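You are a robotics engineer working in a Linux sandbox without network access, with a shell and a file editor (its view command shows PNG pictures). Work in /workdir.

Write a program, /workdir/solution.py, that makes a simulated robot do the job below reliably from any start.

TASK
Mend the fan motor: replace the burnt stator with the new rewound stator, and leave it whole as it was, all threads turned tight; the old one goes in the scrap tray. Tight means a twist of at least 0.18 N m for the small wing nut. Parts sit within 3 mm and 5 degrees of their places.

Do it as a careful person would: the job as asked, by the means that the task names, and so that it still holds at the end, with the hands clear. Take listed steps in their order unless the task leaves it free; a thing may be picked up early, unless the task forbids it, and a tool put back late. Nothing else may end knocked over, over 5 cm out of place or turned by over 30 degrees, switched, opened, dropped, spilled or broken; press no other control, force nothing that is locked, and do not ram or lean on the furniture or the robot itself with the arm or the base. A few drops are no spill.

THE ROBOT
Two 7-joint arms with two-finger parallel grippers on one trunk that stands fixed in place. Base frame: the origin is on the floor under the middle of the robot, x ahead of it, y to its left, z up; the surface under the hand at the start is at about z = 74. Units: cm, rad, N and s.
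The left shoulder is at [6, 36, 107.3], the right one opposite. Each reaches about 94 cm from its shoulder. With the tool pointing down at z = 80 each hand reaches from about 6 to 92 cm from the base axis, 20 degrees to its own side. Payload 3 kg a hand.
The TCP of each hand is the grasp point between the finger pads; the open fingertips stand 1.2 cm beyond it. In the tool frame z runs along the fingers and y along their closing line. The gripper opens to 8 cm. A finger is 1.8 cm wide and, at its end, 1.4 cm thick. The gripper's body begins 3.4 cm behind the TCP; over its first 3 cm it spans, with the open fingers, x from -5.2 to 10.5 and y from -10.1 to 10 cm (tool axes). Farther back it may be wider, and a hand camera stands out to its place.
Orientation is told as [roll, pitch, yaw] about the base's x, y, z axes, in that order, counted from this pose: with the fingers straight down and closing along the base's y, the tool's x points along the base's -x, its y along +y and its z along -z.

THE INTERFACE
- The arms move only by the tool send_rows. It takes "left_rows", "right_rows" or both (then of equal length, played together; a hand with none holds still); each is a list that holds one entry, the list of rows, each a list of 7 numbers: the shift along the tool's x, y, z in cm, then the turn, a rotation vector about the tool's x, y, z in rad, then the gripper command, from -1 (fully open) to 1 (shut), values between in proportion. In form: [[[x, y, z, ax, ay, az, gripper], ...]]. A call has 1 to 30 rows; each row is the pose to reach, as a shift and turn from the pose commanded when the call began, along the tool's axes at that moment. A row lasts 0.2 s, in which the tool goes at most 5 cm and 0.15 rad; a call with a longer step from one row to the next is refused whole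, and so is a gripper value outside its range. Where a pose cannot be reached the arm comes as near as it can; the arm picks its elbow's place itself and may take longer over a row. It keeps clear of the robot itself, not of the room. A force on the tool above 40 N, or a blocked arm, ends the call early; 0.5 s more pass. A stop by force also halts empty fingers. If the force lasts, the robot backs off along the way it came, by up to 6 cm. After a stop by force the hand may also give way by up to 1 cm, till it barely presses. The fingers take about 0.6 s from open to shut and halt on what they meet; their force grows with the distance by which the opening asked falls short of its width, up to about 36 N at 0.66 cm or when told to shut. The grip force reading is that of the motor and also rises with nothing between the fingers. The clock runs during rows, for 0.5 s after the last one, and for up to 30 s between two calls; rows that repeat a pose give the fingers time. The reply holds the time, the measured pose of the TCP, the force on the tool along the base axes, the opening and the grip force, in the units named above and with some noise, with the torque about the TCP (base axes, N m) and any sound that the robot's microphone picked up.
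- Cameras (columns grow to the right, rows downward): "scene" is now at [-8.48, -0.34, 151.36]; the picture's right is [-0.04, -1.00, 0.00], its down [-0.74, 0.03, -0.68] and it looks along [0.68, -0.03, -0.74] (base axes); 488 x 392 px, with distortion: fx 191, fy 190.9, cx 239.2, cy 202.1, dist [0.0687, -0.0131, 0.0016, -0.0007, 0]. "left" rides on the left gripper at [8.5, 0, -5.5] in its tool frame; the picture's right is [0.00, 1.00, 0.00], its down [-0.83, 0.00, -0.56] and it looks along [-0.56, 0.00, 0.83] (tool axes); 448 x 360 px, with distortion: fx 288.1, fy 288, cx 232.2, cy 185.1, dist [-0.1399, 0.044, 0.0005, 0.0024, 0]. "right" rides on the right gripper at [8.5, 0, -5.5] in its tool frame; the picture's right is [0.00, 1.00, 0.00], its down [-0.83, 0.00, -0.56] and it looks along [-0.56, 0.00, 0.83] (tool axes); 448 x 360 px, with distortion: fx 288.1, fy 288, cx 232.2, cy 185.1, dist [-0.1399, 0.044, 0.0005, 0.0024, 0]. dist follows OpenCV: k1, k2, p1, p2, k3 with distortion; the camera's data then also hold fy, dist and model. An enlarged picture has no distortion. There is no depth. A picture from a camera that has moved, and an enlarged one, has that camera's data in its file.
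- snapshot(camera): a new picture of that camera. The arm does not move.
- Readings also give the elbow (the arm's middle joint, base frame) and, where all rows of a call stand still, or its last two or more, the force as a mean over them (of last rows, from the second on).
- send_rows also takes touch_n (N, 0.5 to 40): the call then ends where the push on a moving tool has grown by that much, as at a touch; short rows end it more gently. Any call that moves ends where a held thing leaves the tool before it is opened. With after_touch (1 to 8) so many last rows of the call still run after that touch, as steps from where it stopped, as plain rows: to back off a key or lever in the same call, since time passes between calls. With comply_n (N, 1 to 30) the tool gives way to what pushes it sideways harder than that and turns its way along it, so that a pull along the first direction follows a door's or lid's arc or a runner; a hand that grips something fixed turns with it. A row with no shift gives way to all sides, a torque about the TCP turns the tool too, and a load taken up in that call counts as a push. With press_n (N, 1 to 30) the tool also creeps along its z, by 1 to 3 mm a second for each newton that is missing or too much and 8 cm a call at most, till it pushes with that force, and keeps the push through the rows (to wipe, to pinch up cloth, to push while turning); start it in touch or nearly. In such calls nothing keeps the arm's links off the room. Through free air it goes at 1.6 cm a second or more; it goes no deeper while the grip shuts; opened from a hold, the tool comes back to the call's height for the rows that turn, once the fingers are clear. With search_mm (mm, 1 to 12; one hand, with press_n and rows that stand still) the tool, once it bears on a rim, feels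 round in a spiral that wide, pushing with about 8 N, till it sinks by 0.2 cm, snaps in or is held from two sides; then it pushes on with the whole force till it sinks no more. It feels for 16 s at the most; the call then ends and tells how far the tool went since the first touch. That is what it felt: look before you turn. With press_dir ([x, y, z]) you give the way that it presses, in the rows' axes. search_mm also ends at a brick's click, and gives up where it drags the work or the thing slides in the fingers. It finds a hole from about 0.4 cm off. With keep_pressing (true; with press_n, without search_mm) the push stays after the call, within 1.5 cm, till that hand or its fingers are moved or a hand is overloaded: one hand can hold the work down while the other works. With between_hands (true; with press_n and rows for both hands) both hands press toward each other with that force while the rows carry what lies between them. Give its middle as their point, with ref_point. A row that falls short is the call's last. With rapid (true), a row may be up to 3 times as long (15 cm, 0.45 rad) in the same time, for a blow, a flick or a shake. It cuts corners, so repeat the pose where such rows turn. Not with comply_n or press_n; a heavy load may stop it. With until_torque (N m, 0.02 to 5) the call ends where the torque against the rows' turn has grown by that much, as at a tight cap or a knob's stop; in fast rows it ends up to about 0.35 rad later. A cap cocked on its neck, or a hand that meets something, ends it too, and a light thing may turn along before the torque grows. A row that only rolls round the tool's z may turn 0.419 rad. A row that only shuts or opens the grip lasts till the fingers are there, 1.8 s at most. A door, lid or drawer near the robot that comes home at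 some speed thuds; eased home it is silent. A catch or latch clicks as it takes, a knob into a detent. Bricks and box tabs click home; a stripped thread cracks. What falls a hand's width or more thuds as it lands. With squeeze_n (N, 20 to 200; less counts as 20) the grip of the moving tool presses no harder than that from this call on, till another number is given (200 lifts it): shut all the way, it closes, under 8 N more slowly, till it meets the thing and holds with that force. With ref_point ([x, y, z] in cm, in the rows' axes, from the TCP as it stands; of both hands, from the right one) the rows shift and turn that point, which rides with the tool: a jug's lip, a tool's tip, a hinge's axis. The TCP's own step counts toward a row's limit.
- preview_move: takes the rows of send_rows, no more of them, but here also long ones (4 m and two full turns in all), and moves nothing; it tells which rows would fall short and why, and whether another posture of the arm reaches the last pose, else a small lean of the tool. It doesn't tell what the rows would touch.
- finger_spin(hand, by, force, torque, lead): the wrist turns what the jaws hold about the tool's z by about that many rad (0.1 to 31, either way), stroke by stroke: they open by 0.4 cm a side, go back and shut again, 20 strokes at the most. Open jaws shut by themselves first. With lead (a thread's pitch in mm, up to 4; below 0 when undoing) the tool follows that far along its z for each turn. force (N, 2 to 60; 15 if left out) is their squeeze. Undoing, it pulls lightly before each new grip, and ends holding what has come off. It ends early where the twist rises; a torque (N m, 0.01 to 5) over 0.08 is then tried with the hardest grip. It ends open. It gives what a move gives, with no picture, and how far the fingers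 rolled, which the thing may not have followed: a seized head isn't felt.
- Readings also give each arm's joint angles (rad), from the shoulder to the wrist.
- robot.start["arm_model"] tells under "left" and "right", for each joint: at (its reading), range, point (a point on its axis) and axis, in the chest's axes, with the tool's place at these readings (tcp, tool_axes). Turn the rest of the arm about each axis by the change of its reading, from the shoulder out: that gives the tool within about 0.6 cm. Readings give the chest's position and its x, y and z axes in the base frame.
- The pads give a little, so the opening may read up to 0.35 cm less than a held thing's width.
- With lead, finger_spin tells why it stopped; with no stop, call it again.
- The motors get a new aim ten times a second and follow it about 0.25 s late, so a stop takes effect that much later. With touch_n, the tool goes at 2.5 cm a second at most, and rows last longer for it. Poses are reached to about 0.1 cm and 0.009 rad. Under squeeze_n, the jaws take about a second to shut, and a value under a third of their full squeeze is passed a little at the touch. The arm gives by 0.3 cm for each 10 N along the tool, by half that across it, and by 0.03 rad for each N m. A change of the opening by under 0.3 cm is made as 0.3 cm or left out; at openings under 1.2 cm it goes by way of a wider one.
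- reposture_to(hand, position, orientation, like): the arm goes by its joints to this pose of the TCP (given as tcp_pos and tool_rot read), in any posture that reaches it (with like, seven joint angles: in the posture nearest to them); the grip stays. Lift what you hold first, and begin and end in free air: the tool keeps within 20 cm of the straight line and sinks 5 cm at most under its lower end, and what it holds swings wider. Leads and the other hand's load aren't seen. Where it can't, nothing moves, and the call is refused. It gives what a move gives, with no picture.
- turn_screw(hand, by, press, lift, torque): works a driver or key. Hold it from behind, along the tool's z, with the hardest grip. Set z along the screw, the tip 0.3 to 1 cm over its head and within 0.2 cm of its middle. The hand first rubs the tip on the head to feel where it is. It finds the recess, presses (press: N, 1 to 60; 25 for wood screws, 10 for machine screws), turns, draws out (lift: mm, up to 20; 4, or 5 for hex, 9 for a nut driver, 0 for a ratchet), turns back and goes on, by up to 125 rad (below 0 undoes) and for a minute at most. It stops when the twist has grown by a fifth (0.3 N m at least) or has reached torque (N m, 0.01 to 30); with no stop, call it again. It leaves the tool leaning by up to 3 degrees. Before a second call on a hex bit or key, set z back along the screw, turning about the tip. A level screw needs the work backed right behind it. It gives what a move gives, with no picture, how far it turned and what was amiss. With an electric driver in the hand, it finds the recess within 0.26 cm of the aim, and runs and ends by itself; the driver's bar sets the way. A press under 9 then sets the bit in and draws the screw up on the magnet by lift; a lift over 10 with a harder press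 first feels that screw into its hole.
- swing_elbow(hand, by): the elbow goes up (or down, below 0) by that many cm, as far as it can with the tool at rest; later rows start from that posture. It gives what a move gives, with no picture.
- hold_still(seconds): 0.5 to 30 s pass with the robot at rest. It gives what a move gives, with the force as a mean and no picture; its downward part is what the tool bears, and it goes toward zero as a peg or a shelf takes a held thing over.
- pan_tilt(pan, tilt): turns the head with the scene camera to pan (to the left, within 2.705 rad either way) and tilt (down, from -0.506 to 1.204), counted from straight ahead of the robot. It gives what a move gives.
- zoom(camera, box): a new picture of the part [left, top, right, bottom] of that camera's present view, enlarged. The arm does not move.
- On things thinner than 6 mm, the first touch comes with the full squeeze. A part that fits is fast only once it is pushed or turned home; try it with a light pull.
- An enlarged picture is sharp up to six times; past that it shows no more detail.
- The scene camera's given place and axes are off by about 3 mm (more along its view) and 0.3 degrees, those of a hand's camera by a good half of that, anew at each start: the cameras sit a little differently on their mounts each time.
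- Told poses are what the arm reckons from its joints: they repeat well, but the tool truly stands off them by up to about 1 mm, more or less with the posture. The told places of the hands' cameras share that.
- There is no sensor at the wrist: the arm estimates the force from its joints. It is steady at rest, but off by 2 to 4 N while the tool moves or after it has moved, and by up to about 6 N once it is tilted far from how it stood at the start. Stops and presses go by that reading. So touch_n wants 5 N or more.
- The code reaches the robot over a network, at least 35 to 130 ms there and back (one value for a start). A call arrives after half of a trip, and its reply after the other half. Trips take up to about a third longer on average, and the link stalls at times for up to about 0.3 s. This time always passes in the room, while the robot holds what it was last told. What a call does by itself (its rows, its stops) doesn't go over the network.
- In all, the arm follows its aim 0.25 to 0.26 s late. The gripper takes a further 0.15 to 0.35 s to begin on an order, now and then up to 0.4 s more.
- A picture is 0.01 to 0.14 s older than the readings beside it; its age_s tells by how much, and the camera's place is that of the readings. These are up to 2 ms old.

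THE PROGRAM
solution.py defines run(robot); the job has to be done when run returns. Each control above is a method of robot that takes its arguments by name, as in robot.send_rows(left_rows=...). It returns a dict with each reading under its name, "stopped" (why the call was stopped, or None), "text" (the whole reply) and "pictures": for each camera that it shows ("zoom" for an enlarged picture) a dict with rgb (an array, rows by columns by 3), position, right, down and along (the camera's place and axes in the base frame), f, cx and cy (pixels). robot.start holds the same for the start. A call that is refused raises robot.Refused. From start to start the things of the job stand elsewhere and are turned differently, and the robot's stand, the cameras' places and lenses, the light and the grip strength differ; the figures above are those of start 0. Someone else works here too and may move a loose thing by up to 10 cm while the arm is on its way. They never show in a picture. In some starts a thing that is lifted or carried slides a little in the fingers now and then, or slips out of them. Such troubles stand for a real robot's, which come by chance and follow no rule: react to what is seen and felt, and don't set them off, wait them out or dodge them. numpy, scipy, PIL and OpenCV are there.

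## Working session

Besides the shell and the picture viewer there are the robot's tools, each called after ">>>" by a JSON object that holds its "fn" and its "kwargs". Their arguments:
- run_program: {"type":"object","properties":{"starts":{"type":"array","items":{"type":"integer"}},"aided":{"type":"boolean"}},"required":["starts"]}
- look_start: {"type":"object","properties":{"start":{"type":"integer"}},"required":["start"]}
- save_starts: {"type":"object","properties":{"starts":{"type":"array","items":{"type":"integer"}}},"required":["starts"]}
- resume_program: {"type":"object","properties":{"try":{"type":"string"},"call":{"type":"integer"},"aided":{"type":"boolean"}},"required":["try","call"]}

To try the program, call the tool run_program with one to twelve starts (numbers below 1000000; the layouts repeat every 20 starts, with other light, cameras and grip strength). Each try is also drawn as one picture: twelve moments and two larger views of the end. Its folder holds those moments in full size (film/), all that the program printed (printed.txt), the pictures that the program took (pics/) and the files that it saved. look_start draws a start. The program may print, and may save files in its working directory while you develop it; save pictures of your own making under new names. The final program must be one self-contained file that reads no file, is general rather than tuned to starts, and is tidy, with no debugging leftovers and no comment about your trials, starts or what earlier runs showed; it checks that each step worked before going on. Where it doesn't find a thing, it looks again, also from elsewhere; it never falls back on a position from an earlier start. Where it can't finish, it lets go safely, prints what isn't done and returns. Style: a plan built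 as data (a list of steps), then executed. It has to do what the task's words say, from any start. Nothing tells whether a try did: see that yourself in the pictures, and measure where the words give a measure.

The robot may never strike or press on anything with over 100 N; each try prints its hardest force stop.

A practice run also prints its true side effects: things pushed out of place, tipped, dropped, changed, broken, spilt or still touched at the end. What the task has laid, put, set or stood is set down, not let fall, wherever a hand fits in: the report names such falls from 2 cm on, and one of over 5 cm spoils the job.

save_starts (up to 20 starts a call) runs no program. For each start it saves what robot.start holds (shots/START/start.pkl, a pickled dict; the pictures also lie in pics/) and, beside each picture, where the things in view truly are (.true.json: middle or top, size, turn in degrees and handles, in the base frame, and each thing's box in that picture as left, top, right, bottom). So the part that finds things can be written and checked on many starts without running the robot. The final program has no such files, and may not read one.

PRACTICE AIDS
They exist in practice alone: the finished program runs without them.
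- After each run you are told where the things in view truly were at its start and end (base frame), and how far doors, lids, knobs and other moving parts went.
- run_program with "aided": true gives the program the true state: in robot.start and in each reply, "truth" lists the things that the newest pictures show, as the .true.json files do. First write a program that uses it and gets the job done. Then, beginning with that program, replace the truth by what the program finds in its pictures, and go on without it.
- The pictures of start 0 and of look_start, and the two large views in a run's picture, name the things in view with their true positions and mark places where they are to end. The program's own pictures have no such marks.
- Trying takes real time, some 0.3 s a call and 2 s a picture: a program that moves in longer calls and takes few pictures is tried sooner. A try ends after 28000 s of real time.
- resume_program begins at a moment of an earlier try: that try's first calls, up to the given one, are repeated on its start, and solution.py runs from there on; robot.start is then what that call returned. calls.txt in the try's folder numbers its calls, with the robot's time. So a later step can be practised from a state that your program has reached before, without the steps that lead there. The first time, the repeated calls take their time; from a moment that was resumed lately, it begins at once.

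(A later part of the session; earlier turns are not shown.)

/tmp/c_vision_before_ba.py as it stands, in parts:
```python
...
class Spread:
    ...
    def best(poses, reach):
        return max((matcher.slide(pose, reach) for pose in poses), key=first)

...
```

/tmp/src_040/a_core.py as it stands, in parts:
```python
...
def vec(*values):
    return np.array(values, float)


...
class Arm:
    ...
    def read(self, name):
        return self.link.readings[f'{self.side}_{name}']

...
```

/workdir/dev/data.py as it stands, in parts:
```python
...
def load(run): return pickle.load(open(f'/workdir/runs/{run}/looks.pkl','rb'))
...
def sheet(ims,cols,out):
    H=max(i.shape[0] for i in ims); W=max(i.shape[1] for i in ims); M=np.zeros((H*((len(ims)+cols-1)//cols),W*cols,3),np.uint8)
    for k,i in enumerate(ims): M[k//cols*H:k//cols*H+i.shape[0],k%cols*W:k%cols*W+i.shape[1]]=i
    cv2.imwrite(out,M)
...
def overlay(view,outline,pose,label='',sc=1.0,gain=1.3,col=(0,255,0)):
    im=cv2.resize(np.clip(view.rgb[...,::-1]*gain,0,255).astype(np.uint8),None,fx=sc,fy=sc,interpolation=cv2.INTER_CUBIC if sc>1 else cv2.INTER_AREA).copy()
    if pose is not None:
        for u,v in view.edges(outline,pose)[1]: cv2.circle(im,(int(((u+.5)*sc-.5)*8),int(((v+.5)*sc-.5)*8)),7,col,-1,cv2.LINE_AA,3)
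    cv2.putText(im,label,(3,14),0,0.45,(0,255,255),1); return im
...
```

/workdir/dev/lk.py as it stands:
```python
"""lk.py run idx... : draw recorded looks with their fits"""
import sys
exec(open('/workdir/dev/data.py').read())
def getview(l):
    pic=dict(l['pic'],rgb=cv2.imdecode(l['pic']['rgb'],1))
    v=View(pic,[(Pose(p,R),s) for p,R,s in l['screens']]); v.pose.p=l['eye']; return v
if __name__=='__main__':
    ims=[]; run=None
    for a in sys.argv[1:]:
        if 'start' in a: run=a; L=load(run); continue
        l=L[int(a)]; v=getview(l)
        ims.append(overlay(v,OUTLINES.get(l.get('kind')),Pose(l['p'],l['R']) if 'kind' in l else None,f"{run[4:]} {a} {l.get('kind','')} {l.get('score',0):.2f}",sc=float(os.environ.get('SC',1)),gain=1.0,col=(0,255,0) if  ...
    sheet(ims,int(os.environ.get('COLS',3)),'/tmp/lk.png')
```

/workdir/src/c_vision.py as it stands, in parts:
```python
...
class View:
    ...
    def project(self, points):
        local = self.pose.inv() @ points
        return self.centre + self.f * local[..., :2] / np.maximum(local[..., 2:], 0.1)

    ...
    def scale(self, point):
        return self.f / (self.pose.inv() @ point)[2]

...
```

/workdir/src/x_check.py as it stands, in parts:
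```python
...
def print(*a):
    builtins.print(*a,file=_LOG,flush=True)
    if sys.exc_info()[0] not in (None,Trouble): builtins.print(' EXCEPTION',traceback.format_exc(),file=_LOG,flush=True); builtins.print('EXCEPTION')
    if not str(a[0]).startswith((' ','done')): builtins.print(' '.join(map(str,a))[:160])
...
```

>>> {"fn": "run_program", "kwargs": {"starts": [60,61,62,63,64,65,66,67], "aided": true}}

```text
start 60: the program ran to its end; ended at 1913 s after 1002 calls; force stops 0; side effects: fm burnt was dropped, not set down; picture: runs/041_start60/film.png
truly, at the start (base frame, cm): rewound stator middle [66.0, 24.3, 81.7], turned -101.0 degrees; top cover middle [49.4, -5.0, 81.7], turned -90.0 degrees; clip-on capacitor middle [47.6, -6.5, 86.8], turned -120.0 degrees; small wing nut middle [56.5, -5.0, 83.4], turned -90.0 degrees; small wing nut middle [44.5, 1.9, 83.4], turned -90.0 degrees; small wing nut middle [44.5, -11.9, 83.4], turned -90.0 degrees; burnt stator middle [48.5, -5.0, 82.8], turned -90.0 degrees; scrap top [53.5, -37.0, 74.4], turned -90.0 degrees; stator rest block middle [66.0, 24.3, 75.3], turned -101.0 degrees; scrap tray middle [53.5, -37.0, 75.5], turned -90.0 degrees; motor housing middle [48.5, -5.0, 80.0], turned -90.0 degrees; motor leaflet middle [75.1, -11.3, 87.3], turned -85.0 degrees
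truly, at the end (base frame, cm): rewound stator middle [66.0, 24.3, 81.7], turned -101.0 degrees; upper bearing middle [38.0, -41.4, 74.5], turned -130.0 degrees; thrust ring middle [54.9, 14.6, 74.3], turned -89.0 degrees; top cover middle [50.2, 37.0, 76.5], turned -89.0 degrees; clip-on capacitor middle [35.8, 15.5, 76.6], turned -146.0 degrees; small wing nut middle [57.6, -21.8, 74.9], turned 58.0 degrees; small wing nut middle [40.8, 26.0, 74.9], turned 178.0 degrees; small wing nut middle [40.8, -24.7, 74.9], turned 119.0 degrees; burnt stator middle [53.1, -31.1, 77.5], turned 12.0 degrees; scrap top [53.6, -37.7, 74.4], turned -88.0 degrees; scrap tray middle [53.6, -37.7, 75.5], turned -88.0 degrees; stator rest block middle [66.0, 24.3, 75.3], turned -101.0 degrees; motor housing middle [48.5, -4.7, 80.0], turned -88.0 degrees
scrap burnt stator: the burnt stator slipped in the fingers
fit burnt stator: the burnt stator slipped in the fingers
scrap burnt stator: the burnt stator slipped in the fingers
fit burnt stator: the burnt stator slipped in the fingers
scrap burnt stator: the burnt stator slipped in the fingers
fit burnt stator: the burnt stator slipped in the fingers
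fit burnt stator: the burnt stator is not to be seen
EXCEPTION
ABORT n call
    if (LAST['clock'] or 0)>LIMIT: raise SystemError('clock')
                                   ^^^^^^^^^^^^^^^^^^^^^^^^^^
SystemError: clock

EXCEPTION

start 61: the program ran to its end; ended at 1976 s after 963 calls; force stops 0; side effects: fm burnt was dropped, not set down; picture: runs/041_start61/film.png
truly, at the start (base frame, cm): rewound stator middle [40.8, 31.5, 79.8], turned -179.0 degrees; top cover middle [49.4, 10.0, 81.7], turned -90.0 degrees; clip-on capacitor middle [47.6, 8.5, 86.8], turned -120.0 degrees; small wing nut middle [56.5, 10.0, 83.4], turned -90.0 degrees; small wing nut middle [44.5, 16.9, 83.4], turned -90.0 degrees; small wing nut middle [44.5, 3.1, 83.4], turned -90.0 degrees; burnt stator middle [48.5, 10.0, 82.8], turned -90.0 degrees; scrap top [53.5, -22.0, 74.4], turned -90.0 degrees; scrap tray middle [53.5, -22.0, 75.5], turned -90.0 degrees; motor housing middle [48.5, 10.0, 80.0], turned -90.0 degrees; stator rest block middle [53.5, 40.0, 75.3], turned -90.0 degrees; motor leaflet middle [79.1, 0.7, 87.3], turned -99.0 degrees
truly, at the end (base frame, cm): rewound stator middle [40.8, 31.5, 79.8], turned -179.0 degrees; upper bearing middle [38.0, -19.0, 74.5], turned -48.0 degrees; thrust ring middle [38.1, -30.2, 74.3], turned -88.0 degrees; top cover middle [78.2, 37.1, 76.5], turned -88.0 degrees; clip-on capacitor middle [62.5, 21.6, 76.6], turned -120.0 degrees; small wing nut middle [40.8, 45.5, 74.9], turned 57.0 degrees; small wing nut middle [52.0, 28.7, 74.9], turned -145.0 degrees; small wing nut middle [40.8, -7.8, 74.9], turned 119.0 degrees; burnt stator middle [55.0, -13.2, 77.3], turned -62.0 degrees; scrap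 top [53.1, -25.2, 74.4], turned -84.0 degrees; stator rest block middle [53.5, 40.0, 75.3], turned -90.0 degrees; scrap tray middle [53.1, -25.2, 75.5], turned -84.0 degrees; motor housing middle [48.4, 10.1, 80.0], turned -88.0 degrees
scrap burnt stator: the burnt stator slipped in the fingers
fit burnt stator: the burnt stator slipped in the fingers
scrap burnt stator: the burnt stator slipped in the fingers
scrap burnt stator: the burnt stator is not to be seen
EXCEPTION
ABORT n call
    if (LAST['clock'] or 0)>LIMIT: raise SystemError('clock')
                                   ^^^^^^^^^^^^^^^^^^^^^^^^^^
SystemError: clock

EXCEPTION

start 62: the program ran to its end; ended at 1985 s after 957 calls; force stops 0; side effects: fm burnt was dropped, not set down; picture: runs/041_start62/film.png
truly, at the start (base frame, cm): rewound stator middle [46.8, 30.9, 81.7], turned -105.0 degrees; top cover middle [54.5, 5.0, 81.7], turned -90.0 degrees; clip-on capacitor middle [52.6, 3.5, 86.8], turned -120.0 degrees; small wing nut middle [61.5, 5.0, 83.4], turned -90.0 degrees; small wing nut middle [49.5, 11.9, 83.4], turned -90.0 degrees; small wing nut middle [49.5, -1.9, 83.4], turned -90.0 degrees; burnt stator middle [53.5, 5.0, 82.8], turned -90.0 degrees; scrap top [58.5, -27.0, 74.4], turned -90.0 degrees; scrap tray middle [58.5, -27.0, 75.5], turned -90.0 degrees; stator rest block middle [46.8, 30.9, 75.3], turned -105.0 degrees; motor housing middle [53.5, 5.0, 80.0], turned -90.0 degrees; motor leaflet middle [82.8, 8.6, 87.3], turned -95.0 degrees
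truly, at the end (base frame, cm): rewound stator middle [46.8, 30.9, 81.7], turned -105.0 degrees; upper bearing middle [71.6, 37.1, 74.5], turned -78.0 degrees; thrust ring middle [43.5, -35.8, 74.3], turned -90.0 degrees; top cover middle [80.9, -27.3, 76.5], turned -89.0 degrees; clip-on capacitor middle [63.2, 21.3, 76.6], turned -92.0 degrees; small wing nut middle [63.1, 34.2, 74.9], turned 62.0 degrees; small wing nut middle [46.4, 48.3, 74.9], turned 179.0 degrees; small wing nut middle [46.4, -13.4, 74.9], turned 118.0 degrees; burnt stator middle [57.8, -17.5, 77.3], turned 14.0 degrees; scrap top [59.0, -30.2, 74.4], turned -95.0 degrees; motor housing middle [53.3, 4.9, 80.0], turned -90.0 degrees; stator rest block middle [46.8, 30.9, 75.3], turned -105.0 degrees; scrap tray middle [59.0, -30.2, 75.5], turned -95.0 degrees; motor leaflet middle [82.8, 8.6, 87.3], turned -95.0 degrees
scrap burnt stator: the burnt stator slipped in the fingers
fit burnt stator: the burnt stator slipped in the fingers
scrap burnt stator: the burnt stator slipped in the fingers
scrap burnt stator: the burnt stator is not to be seen
EXCEPTION
ABORT n call
    if (LAST['clock'] or 0)>LIMIT: raise SystemError('clock')
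                                   ^^^^^^^^^^^^^^^^^^^^^^^^^^
SystemError: clock

EXCEPTION

start 63: the program ran to its end; ended at 1918 s after 915 calls; force stops 0; side effects: fm scrap was pushed out of place; picture: runs/041_start63/film.png
truly, at the start (base frame, cm): rewound stator middle [61.0, 21.8, 81.7], turned -83.0 degrees; top cover middle [59.4, -5.0, 81.7], turned -90.0 degrees; clip-on capacitor middle [57.6, -6.5, 86.8], turned -120.0 degrees; small wing nut middle [66.5, -5.0, 83.4], turned -90.0 degrees; small wing nut middle [54.5, 1.9, 83.4], turned -90.0 degrees; small wing nut middle [54.5, -11.9, 83.4], turned -90.0 degrees; burnt stator middle [58.5, -5.0, 82.8], turned -90.0 degrees; scrap top [63.5, -37.0, 74.4], turned -90.0 degrees; stator rest block middle [61.0, 21.8, 75.3], turned -83.0 degrees; motor housing middle [58.5, -5.0, 80.0], turned -90.0 degrees; scrap tray middle [63.5, -37.0, 75.5], turned -90.0 degrees
truly, at the end (base frame, cm): rewound stator middle [61.0, 21.8, 81.7], turned -83.0 degrees; upper bearing middle [46.4, -38.6, 74.5], turned -127.0 degrees; thrust ring middle [57.6, 36.9, 74.3], turned -90.0 degrees; top cover middle [80.9, 34.2, 76.5], turned -87.0 degrees; clip-on capacitor middle [46.4, 10.0, 76.6], turned -90.0 degrees; small wing nut middle [71.5, -19.1, 74.9], turned 88.0 degrees; small wing nut middle [49.2, 34.2, 74.9], turned -177.0 degrees; small wing nut middle [49.2, -24.6, 74.9], turned 116.0 degrees; burnt stator middle [63.5, -30.9, 77.3], turned -4.0 degrees; scrap top [63.6, -44.6, 74.4], turned -81.0 degrees; scrap tray middle [63.6, -44.6, 75.5], turned -81.0 degrees; stator rest block middle [61.0, 21.8, 75.3], turned -83.0 degrees
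scrap burnt stator: the burnt stator slipped in the fingers
scrap burnt stator: the burnt stator is not to be seen
scrap burnt stator: the burnt stator is not to be seen
EXCEPTION
ABORT n call
    if (LAST['clock'] or 0)>LIMIT: raise SystemError('clock')
                                   ^^^^^^^^^^^^^^^^^^^^^^^^^^
SystemError: clock

EXCEPTION

start 64: the program ran to its end; ended at 1583 s after 1078 calls; force stops 0; side effects: none; picture: runs/041_start64/film.png
truly, at the start (base frame, cm): rewound stator middle [78.7, 34.1, 81.7], turned -83.0 degrees; top cover middle [64.4, 5.0, 81.7], turned -90.0 degrees; clip-on capacitor middle [62.6, 3.5, 86.8], turned -120.0 degrees; small wing nut middle [71.5, 5.0, 83.4], turned -90.0 degrees; small wing nut middle [59.5, 11.9, 83.4], turned -90.0 degrees; small wing nut middle [59.5, -1.9, 83.4], turned -90.0 degrees; burnt stator middle [63.5, 5.0, 82.8], turned -90.0 degrees; scrap top [68.5, -27.0, 74.4], turned -90.0 degrees; scrap tray middle [68.5, -27.0, 75.5], turned -90.0 degrees; motor housing middle [63.5, 5.0, 80.0], turned -90.0 degrees; motor leaflet middle [91.1, -4.5, 87.3], turned -89.0 degrees
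truly, at the end (base frame, cm): rewound stator middle [78.7, 34.1, 81.7], turned -83.0 degrees; upper bearing middle [52.1, -24.7, 74.5], turned -49.0 degrees; thrust ring middle [63.2, 37.1, 74.3], turned -91.0 degrees; top cover middle [53.0, -41.4, 76.5], turned -89.0 degrees; clip-on capacitor middle [54.8, 24.2, 76.6], turned -90.0 degrees; small wing nut middle [54.7, 37.1, 74.9], turned 60.0 degrees; small wing nut middle [68.7, 23.1, 74.9], turned -176.0 degrees; small wing nut middle [54.8, -13.4, 74.9], turned 121.0 degrees; burnt stator middle [54.7, 51.2, 79.8], turned 165.0 degrees; scrap top [68.5, -27.0, 74.4], turned -90.0 degrees; scrap tray middle [68.5, -27.0, 75.5], turned -90.0 degrees
scrap burnt stator: the burnt stator slipped in the fingers
fit burnt stator: the burnt stator slipped in the fingers
scrap burnt stator: the burnt stator slipped in the fingers
EXCEPTION
scrap burnt stator: OpenCV(4.12.0) /io/opencv/modules/imgproc/src/resize.cpp:4211: error: (-215:Assertion failed) inv_scale_x > 0 in function 'resize'

EXCEPTION
scrap burnt stator: OpenCV(4.12.0) /io/opencv/modules/imgproc/src/resize.cpp:4211: error: (-215:Assertion failed) inv_scale_x > 0 in function 'resize'

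EXCEPTION
scrap burnt stator: OpenCV(4.12.0) /io/opencv/modules/imgproc/src/resize.cpp:4211: error: (-215:Assertion failed) inv_scale_x > 0 in function 'resize'

EXCEPTION
scrap burnt stator: OpenCV(4.12.0) /io/opencv/modules/imgproc/src/resize.cpp:4211: error: (-215:Assertion failed) inv_scale_x > 0 in function 'resize'

scrap burnt stator: no hand has room to move the burnt stator
scrap burnt stator: no hand has room to move the burnt stator
scrap burnt stator: no hand has room to move the burnt stator
scrap burnt stator: no hand has room to move the burnt stator
Not done: scrap burnt stator

start 65: the program ran to its end; ended at 1928 s after 950 calls; force stops 1, the hardest at 40 N; side effects: fm burnt was dropped, not set down; picture: runs/041_start65/film.png
truly, at the start (base frame, cm): rewound stator middle [65.4, 18.7, 81.7], turned -115.0 degrees; top cover middle [59.4, -5.0, 81.7], turned -90.0 degrees; clip-on capacitor middle [57.6, -6.5, 86.8], turned -120.0 degrees; small wing nut middle [66.5, -5.0, 83.4], turned -90.0 degrees; small wing nut middle [54.5, 1.9, 83.4], turned -90.0 degrees; small wing nut middle [54.5, -11.9, 83.4], turned -90.0 degrees; burnt stator middle [58.5, -5.0, 82.8], turned -90.0 degrees; scrap top [63.5, -37.0, 74.4], turned -90.0 degrees; stator rest block middle [65.4, 18.7, 75.3], turned -115.0 degrees; motor housing middle [58.5, -5.0, 80.0], turned -90.0 degrees; motor leaflet middle [89.0, -1.2, 87.3], turned -102.0 degrees; scrap tray middle [63.5, -37.0, 75.5], turned -90.0 degrees
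truly, at the end (base frame, cm): rewound stator middle [65.4, 18.7, 81.7], turned -115.0 degrees; upper bearing middle [46.4, -16.2, 74.5], turned -129.0 degrees; thrust ring middle [46.4, -38.6, 74.3], turned -119.0 degrees; top cover middle [58.5, 37.0, 76.5], turned -88.0 degrees; clip-on capacitor middle [49.2, 13.0, 76.6], turned -91.0 degrees; small wing nut middle [71.1, -22.2, 74.9], turned 114.0 degrees; small wing nut middle [49.2, 25.8, 74.9], turned -179.0 degrees; small wing nut middle [49.3, -24.7, 74.9], turned 116.0 degrees; burnt stator middle [68.4, -31.5, 77.3], turned 59.0 degrees; scrap top [63.4, -41.4, 74.4], turned -85.0 degrees; scrap tray middle [63.4, -41.4, 75.5], turned -85.0 degrees; stator rest block middle [65.4, 18.7, 75.3], turned -115.0 degrees
unscrew third nut: the third nut slipped in the fingers
scrap burnt stator: the burnt stator slipped in the fingers
fit burnt stator: the burnt stator slipped in the fingers
scrap burnt stator: the burnt stator slipped in the fingers
EXCEPTION
ABORT n call
    if (LAST['clock'] or 0)>LIMIT: raise SystemError('clock')
                                   ^^^^^^^^^^^^^^^^^^^^^^^^^^
SystemError: clock

EXCEPTION

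start 66: the program ran to its end; ended at 1966 s after 938 calls; force stops 0; side effects: fm scrap was pushed out of place; fm burnt was dropped, not set down; picture: runs/041_start66/film.png
truly, at the start (base frame, cm): rewound stator middle [45.7, 20.1, 79.8], turned 13.0 degrees; top cover middle [54.4, 0.0, 81.7], turned -90.0 degrees; clip-on capacitor middle [52.6, -1.5, 86.8], turned -120.0 degrees; small wing nut middle [61.5, 0.0, 83.4], turned -90.0 degrees; small wing nut middle [49.5, -6.9, 83.4], turned -90.0 degrees; burnt stator middle [53.5, 0.0, 82.8], turned -90.0 degrees; scrap top [58.5, -32.0, 74.4], turned -90.0 degrees; stator rest block middle [58.5, 30.0, 75.3], turned -90.0 degrees; scrap tray middle [58.5, -32.0, 75.5], turned -90.0 degrees; motor leaflet middle [79.9, 1.8, 87.3], turned -86.0 degrees; motor housing middle [53.5, 0.0, 80.0], turned -90.0 degrees
truly, at the end (base frame, cm): rewound stator middle [45.7, 20.1, 79.8], turned 13.0 degrees; upper bearing middle [74.4, 36.9, 74.5], turned -78.0 degrees; thrust ring middle [43.6, -38.6, 74.3], turned -89.0 degrees; top cover middle [83.8, -35.8, 76.5], turned -89.0 degrees; clip-on capacitor middle [43.7, 38.1, 76.6], turned -90.0 degrees; small wing nut middle [63.2, -16.2, 74.9], turned 69.0 degrees; small wing nut middle [60.5, 17.5, 74.9], turned -176.0 degrees; burnt stator middle [58.5, -21.0, 77.3], turned 2.0 degrees; scrap top [59.0, -37.4, 74.4], turned -86.0 degrees; motor leaflet middle [79.9, 1.8, 87.3], turned -86.0 degrees; motor housing middle [53.4, -0.4, 80.0], turned -90.0 degrees; stator rest block middle [58.5, 30.0, 75.3], turned -90.0 degrees; scrap tray middle [59.0, -37.4, 75.5], turned -86.0 degrees
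scrap burnt stator: the burnt stator slipped in the fingers
fit burnt stator: the burnt stator slipped in the fingers
scrap burnt stator: the burnt stator slipped in the fingers
scrap burnt stator: the burnt stator is not to be seen
EXCEPTION
ABORT n call
    if (LAST['clock'] or 0)>LIMIT: raise SystemError('clock')
                                   ^^^^^^^^^^^^^^^^^^^^^^^^^^
SystemError: clock

EXCEPTION

start 67: the program ran to its end; ended at 1955 s after 961 calls; force stops 0; side effects: fm burnt was dropped, not set down; picture: runs/041_start67/film.png
truly, at the start (base frame, cm): rewound stator middle [57.3, 24.8, 81.7], turned -98.0 degrees; top cover middle [64.4, 5.0, 81.7], turned -90.0 degrees; clip-on capacitor middle [62.6, 3.5, 86.8], turned -120.0 degrees; small wing nut middle [71.5, 5.0, 83.4], turned -90.0 degrees; small wing nut middle [59.5, 11.9, 83.4], turned -90.0 degrees; small wing nut middle [59.5, -1.9, 83.4], turned -90.0 degrees; burnt stator middle [63.5, 5.0, 82.8], turned -90.0 degrees; scrap top [68.5, -27.0, 74.4], turned -90.0 degrees; stator rest block middle [57.3, 24.8, 75.3], turned -98.0 degrees; motor housing middle [63.5, 5.0, 80.0], turned -90.0 degrees; scrap tray middle [68.5, -27.0, 75.5], turned -90.0 degrees
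truly, at the end (base frame, cm): rewound stator middle [57.3, 24.8, 81.7], turned -98.0 degrees; upper bearing middle [63.2, 37.0, 74.5], turned -49.0 degrees; thrust ring middle [54.8, -35.8, 74.3], turned -91.0 degrees; top cover middle [80.9, 39.8, 76.5], turned -89.0 degrees; clip-on capacitor middle [74.4, 21.2, 76.6], turned -90.0 degrees; small wing nut middle [71.5, 31.5, 74.9], turned 59.0 degrees; small wing nut middle [54.8, 42.7, 74.9], turned 176.0 degrees; small wing nut middle [54.7, -13.5, 74.9], turned 119.0 degrees; burnt stator middle [67.9, -13.2, 77.3], turned 24.0 degrees; scrap top [68.5, -27.3, 74.4], turned -90.0 degrees; stator rest block middle [57.3, 24.8, 75.3], turned -98.0 degrees; scrap tray middle [68.5, -27.3, 75.5], turned -90.0 degrees
scrap burnt stator: the burnt stator slipped in the fingers
scrap burnt stator: the burnt stator slipped in the fingers
fit burnt stator: the burnt stator slipped in the fingers
scrap burnt stator: the burnt stator slipped in the fingers
scrap burnt stator: the burnt stator slipped in the fingers
scrap burnt stator: the burnt stator is not to be seen
EXCEPTION
ABORT n call
    if (LAST['clock'] or 0)>LIMIT: raise SystemError('clock')
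                                   ^^^^^^^^^^^^^^^^^^^^^^^^^^
SystemError: clock

EXCEPTION
```

```bash
cd /workdir; for d in runs/041_*; do echo == $d; grep 'INJECTED\|FOUND\|^done: \(1[5-9]\|2\)\|SOUND' $d/log.txt | sed -e 's/  */ /g' -e 's/burnt stator//' | cut -c1-100 | head -16; done
```

```text
== runs/041_start60
done: 2 survey motor t=16.9 calls=30
 INJECTED  row 0 of 2 [ 0.21 0.06 21.34]
 FOUND  rel=[-0.09 -0.41 3.71] r=0.4 tilt 13 mounted True
done: 15 scrap  t=556.9 calls=376
 INJECTED  row 15 of 17 [-0.08 0.01 21.35]
 FOUND  rel=[-0.02 -0.5 3.66] r=0.5 tilt 13 mounted True
done: 16 fit  t=665.2 calls=456
 INJECTED  row 3 of 4 [-0.09 0. 18.02]
 FOUND  rel=[-0.57 -0.5 3.78] r=0.8 tilt 17 mounted False
done: 17 scrap  t=725.0 calls=502
 INJECTED  row 1 of 17 [ 3.7 -24.23 15.06]
 FOUND  rel=[ 3.65 -25.64 1.41] r=25.9 tilt 21 mounted False
done: 18 fit  t=800.5 calls=556
 INJECTED  row 1 of 2 [ 0.04 -0.03 21.35]
 FOUND  rel=[-0.07 -0.09 3.16] r=0.1 tilt 0 mounted True
done: 19 scrap  t=860.6 calls=600
== runs/041_start61
done: 2 survey motor t=16.8 calls=31
 SOUND 544.8 []
 INJECTED  row 7 of 17 [ 3.36 -19.45 17.17]
 FOUND  rel=[ 2.71 -15.93 -0.26] r=16.2 tilt 0 mounted False
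done: 15 scrap  t=586.6 calls=406
 INJECTED  row 9 of 17 [ 1.36 -8.77 21.16]
 FOUND  rel=[ 1.41 -10.07 2.52] r=10.2 tilt 43 mounted False
 FOUND  rel=[ -7.72 -48.54 -0.39] r=49.1 tilt 0 mounted False
done: 16 fit  t=716.4 calls=491
 INJECTED  row 2 of 17 [ 1.52 -9.69 21.19]
 FOUND  rel=[-10.51 -29.22 0.8 ] r=31.1 tilt 27 mounted False
 FOUND  rel=[-10.55 -29.07 0.71] r=30.9 tilt 7 mounted False
== runs/041_start62
done: 2 survey motor t=21.6 calls=36
 INJECTED  row 1 of 2 [ 0.1 -0.15 21.21]
 FOUND  rel=[ 0.5 -0.29 3.7 ] r=0.6 tilt 19 mounted True
done: 15 scrap  t=595.2 calls=409
 INJECTED  row 16 of 17 [-0.08 0.02 21.33]
 FOUND  rel=[-0.57 0.13 3.78] r=0.6 tilt 19 mounted True
done: 16 fit  t=701.3 calls=481
 INJECTED  row 3 of 17 [ 1.74 -11.54 21.23]
 FOUND  rel=[ 3.14 -24.18 0.17] r=24.4 tilt 44 mounted False
== runs/041_start63
done: 2 survey motor t=17.9 calls=33
 INJECTED  row 3 of 17 [ 2.09 -11.59 21.23]
== runs/041_start64
done: 2 survey motor t=19.7 calls=33
 INJECTED  row 14 of 17 [ 5. -32.06 14.99]
 FOUND  rel=[ 4.48 -29.12 -0.33] r=29.5 tilt 0 mounted False
done: 15 scrap  t=569.3 calls=396
 INJECTED  row 9 of 17 [ 1.45 -8.77 21.29]
 FOUND  rel=[ 1.42 -9.82 2.65] r=9.9 tilt 45 mounted False
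 FOUND  rel=[ 8.29 -14.29 -0.17] r=16.5 tilt 0 mounted False
done: 16 fit  t=692.1 calls=480
 INJECTED  row 5 of 17 [ 2.51 -15.52 20.38]
 FOUND  rel=[ 1.59 -10.24 2.46] r=10.4 tilt 43 mounted False
 FOUND  rel=[-9.15 45.89 -0.13] r=46.8 tilt 0 mounted False
 FOUND  rel=[-8.41 45.76 -0.13] r=46.5 tilt 0 mounted False
 FOUND  rel=[-8.5 45.93 -0.14] r=46.7 tilt 0 mounted False
 FOUND  rel=[-8.5 45.89 -0.18] r=46.7 tilt 0 mounted False
 FOUND  rel=[-8.46 45.9 -0.12] r=46.7 tilt 0 mounted False
 FOUND  rel=[-9.08 45.19 -0.07] r=46.1 tilt 0 mounted False
== runs/041_start65
done: 2 survey motor t=21.9 calls=36
 FOUND third nut rel=[ -9.22 -19.76 -0.01] r=21.8 tilt 0 mounted False
 INJECTED  row 9 of 17 [ 3.64 -22.37 15.95]
 FOUND  rel=[ 2.9 -19.86 -0.25] r=20.1 tilt 0 mounted False
done: 15 scrap  t=639.5 calls=448
 INJECTED  row 0 of 19 [ 4.62 -30.27 14.62]
 FOUND  rel=[ 4.89 -33.33 -0.62] r=33.7 tilt 0 mounted False
done: 16 fit  t=725.9 calls=508
 INJECTED  row 3 of 19 [ 1.29 -8.01 21.33]
 FOUND  rel=[-12.16 -11.67 0.58] r=16.9 tilt 14 mounted False
 FOUND  rel=[-12.12 -11.59 0.81] r=16.8 tilt 7 mounted False
 FOUND  rel=[-12. -11.6 0.72] r=16.7 tilt 5 mounted False
 FOUND  rel=[-12.11 -11.52 0.7 ] r=16.7 tilt 7 mounted False
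== runs/041_start66
done: 2 survey motor t=20.6 calls=33
 INJECTED  row 9 of 17 [ 3.65 -23.37 16.09]
 FOUND  rel=[ 3.23 -18.88 -0.3 ] r=19.1 tilt 0 mounted False
done: 15 scrap  t=650.7 calls=436
 INJECTED  row 0 of 17 [ 4.27 -26.79 14.72]
 FOUND  rel=[ 5.08 -31.16 0.07] r=31.6 tilt 0 mounted False
done: 16 fit  t=734.0 calls=500
 INJECTED  row 4 of 17 [ 2.1 -13.34 21.19]
== runs/041_start67
done: 2 survey motor t=20.4 calls=34
 INJECTED  row 1 of 2 [-0.04 -0.44 21.28]
 FOUND  rel=[ 0.35 -0.1 3.64] r=0.4 tilt 18 mounted True
 FOUND  rel=[ 0.07 -0.41 3.57] r=0.4 tilt 9 mounted True
done: 15 scrap  t=666.7 calls=461
 INJECTED  row 3 of 17 [ 3.32 -20.15 15.69]
 FOUND  rel=[ 3.97 -25.99 1.01] r=26.3 tilt 20 mounted False
done: 16 fit  t=743.3 calls=514
 FOUND  rel=[0.25 0.44 2.63] r=0.5 tilt 14 mounted True
 INJECTED  row 2 of 16 [ 1.48 -11.5 21.64]
```

```bash
cd /workdir && cat > /tmp/p3.py <<'EOF'
exec(open('/workdir/dev/ev2.py').read().split("\nif __name__")[0])
ims=[]
for run in sorted(glob.glob('/workdir/runs/041_*')):
    run=os.path.basename(run); best=[]
    for k,l in enumerate(load(run)):
        T=[t for t in l['truth'] or [] if t['name']=='burnt stator' and t['tilt']>45]
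        if not T or l['tag']!='spot' or l['cam']=='scene': continue
        v=getview(l); c=vec(*T[0]['centre']); off=abs(v.project(c)-v.size/2).max()/v.scale(c)
        best.append((off,k,v,T[0]))
    for off,k,v,t in sorted(best,key=first)[:1]+sorted(best,key=first)[3:4]:
        print(run,k,round(off,1),t); im=overlay(v,None,None,f'{run} {k}',sc=0.9,gain=1.3); ims.append(im)
sheet(ims[:12],4,'/tmp/lk.png')
EOF
python /tmp/p3.py
```

```text
041_start60 270 3.4 {'name': 'burnt stator', 'centre': [53.1, -31.1, 77.5], 'size': [10.4, 10.4, 11.7], 'yaw': 12.0, 'tilt': 115, 'foot_top_z': [69.9, 85.0]}
041_start60 436 10.1 {'name': 'burnt stator', 'centre': [53.1, -31.1, 77.5], 'size': [10.4, 10.4, 11.7], 'yaw': 12.0, 'tilt': 115, 'foot_top_z': [69.9, 85.0]}
041_start61 167 1.4 {'name': 'burnt stator', 'centre': [55.0, -13.2, 77.3], 'size': [10.4, 10.4, 11.7], 'yaw': -62.0, 'tilt': 117, 'foot_top_z': [69.5, 85.0]}
041_start61 325 2.2 {'name': 'burnt stator', 'centre': [55.0, -13.2, 77.3], 'size': [10.4, 10.4, 11.7], 'yaw': -62.0, 'tilt': 117, 'foot_top_z': [69.5, 85.0]}
041_start62 493 1.3 {'name': 'burnt stator', 'centre': [57.8, -17.5, 77.3], 'size': [10.4, 10.4, 11.7], 'yaw': 14.0, 'tilt': 117, 'foot_top_z': [68.2, 86.4]}
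041_start62 380 2.5 {'name': 'burnt stator', 'centre': [57.8, -17.5, 77.3], 'size': [10.4, 10.4, 11.7], 'yaw': 14.0, 'tilt': 117, 'foot_top_z': [68.2, 86.4]}
041_start63 546 0.8 {'name': 'burnt stator', 'centre': [63.5, -30.9, 77.3], 'size': [10.4, 10.4, 11.7], 'yaw': -4.0, 'tilt': 117, 'foot_top_z': [69.6, 84.9]}
041_start63 369 2.3 {'name': 'burnt stator', 'centre': [63.5, -30.9, 77.3], 'size': [10.4, 10.4, 11.7], 'yaw': -4.0, 'tilt': 117, 'foot_top_z': [69.6, 84.9]}
041_start65 422 8.0 {'name': 'burnt stator', 'centre': [68.4, -31.5, 77.3], 'size': [10.4, 10.4, 11.7], 'yaw': 59.0, 'tilt': 117, 'foot_top_z': [68.1, 86.4]}
041_start65 179 8.7 {'name': 'burnt stator', 'centre': [68.4, -31.5, 77.3], 'size': [10.4, 10.4, 11.7], 'yaw': 59.0, 'tilt': 117, 'foot_top_z': [68.1, 86.4]}
041_start66 162 0.7 {'name': 'burnt stator', 'centre': [58.5, -21.0, 77.3], 'size': [10.4, 10.4, 11.7], 'yaw': 2.0, 'tilt': 117, 'foot_top_z': [69.5, 85.0]}
041_start66 399 1.7 {'name': 'burnt stator', 'centre': [58.5, -21.0, 77.3], 'size': [10.4, 10.4, 11.7], 'yaw': 2.0, 'tilt': 117, 'foot_top_z': [69.5, 85.0]}
041_start67 164 1.2 {'name': 'burnt stator', 'centre': [67.9, -13.2, 77.3], 'size': [10.4, 10.4, 11.7], 'yaw': 24.0, 'tilt': 117, 'foot_top_z': [68.1, 86.5]}
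041_start67 512 1.9 {'name': 'burnt stator', 'centre': [67.9, -13.2, 77.3], 'size': [10.4, 10.4, 11.7], 'yaw': 24.0, 'tilt': 117, 'foot_top_z': [68.1, 86.5]}
```

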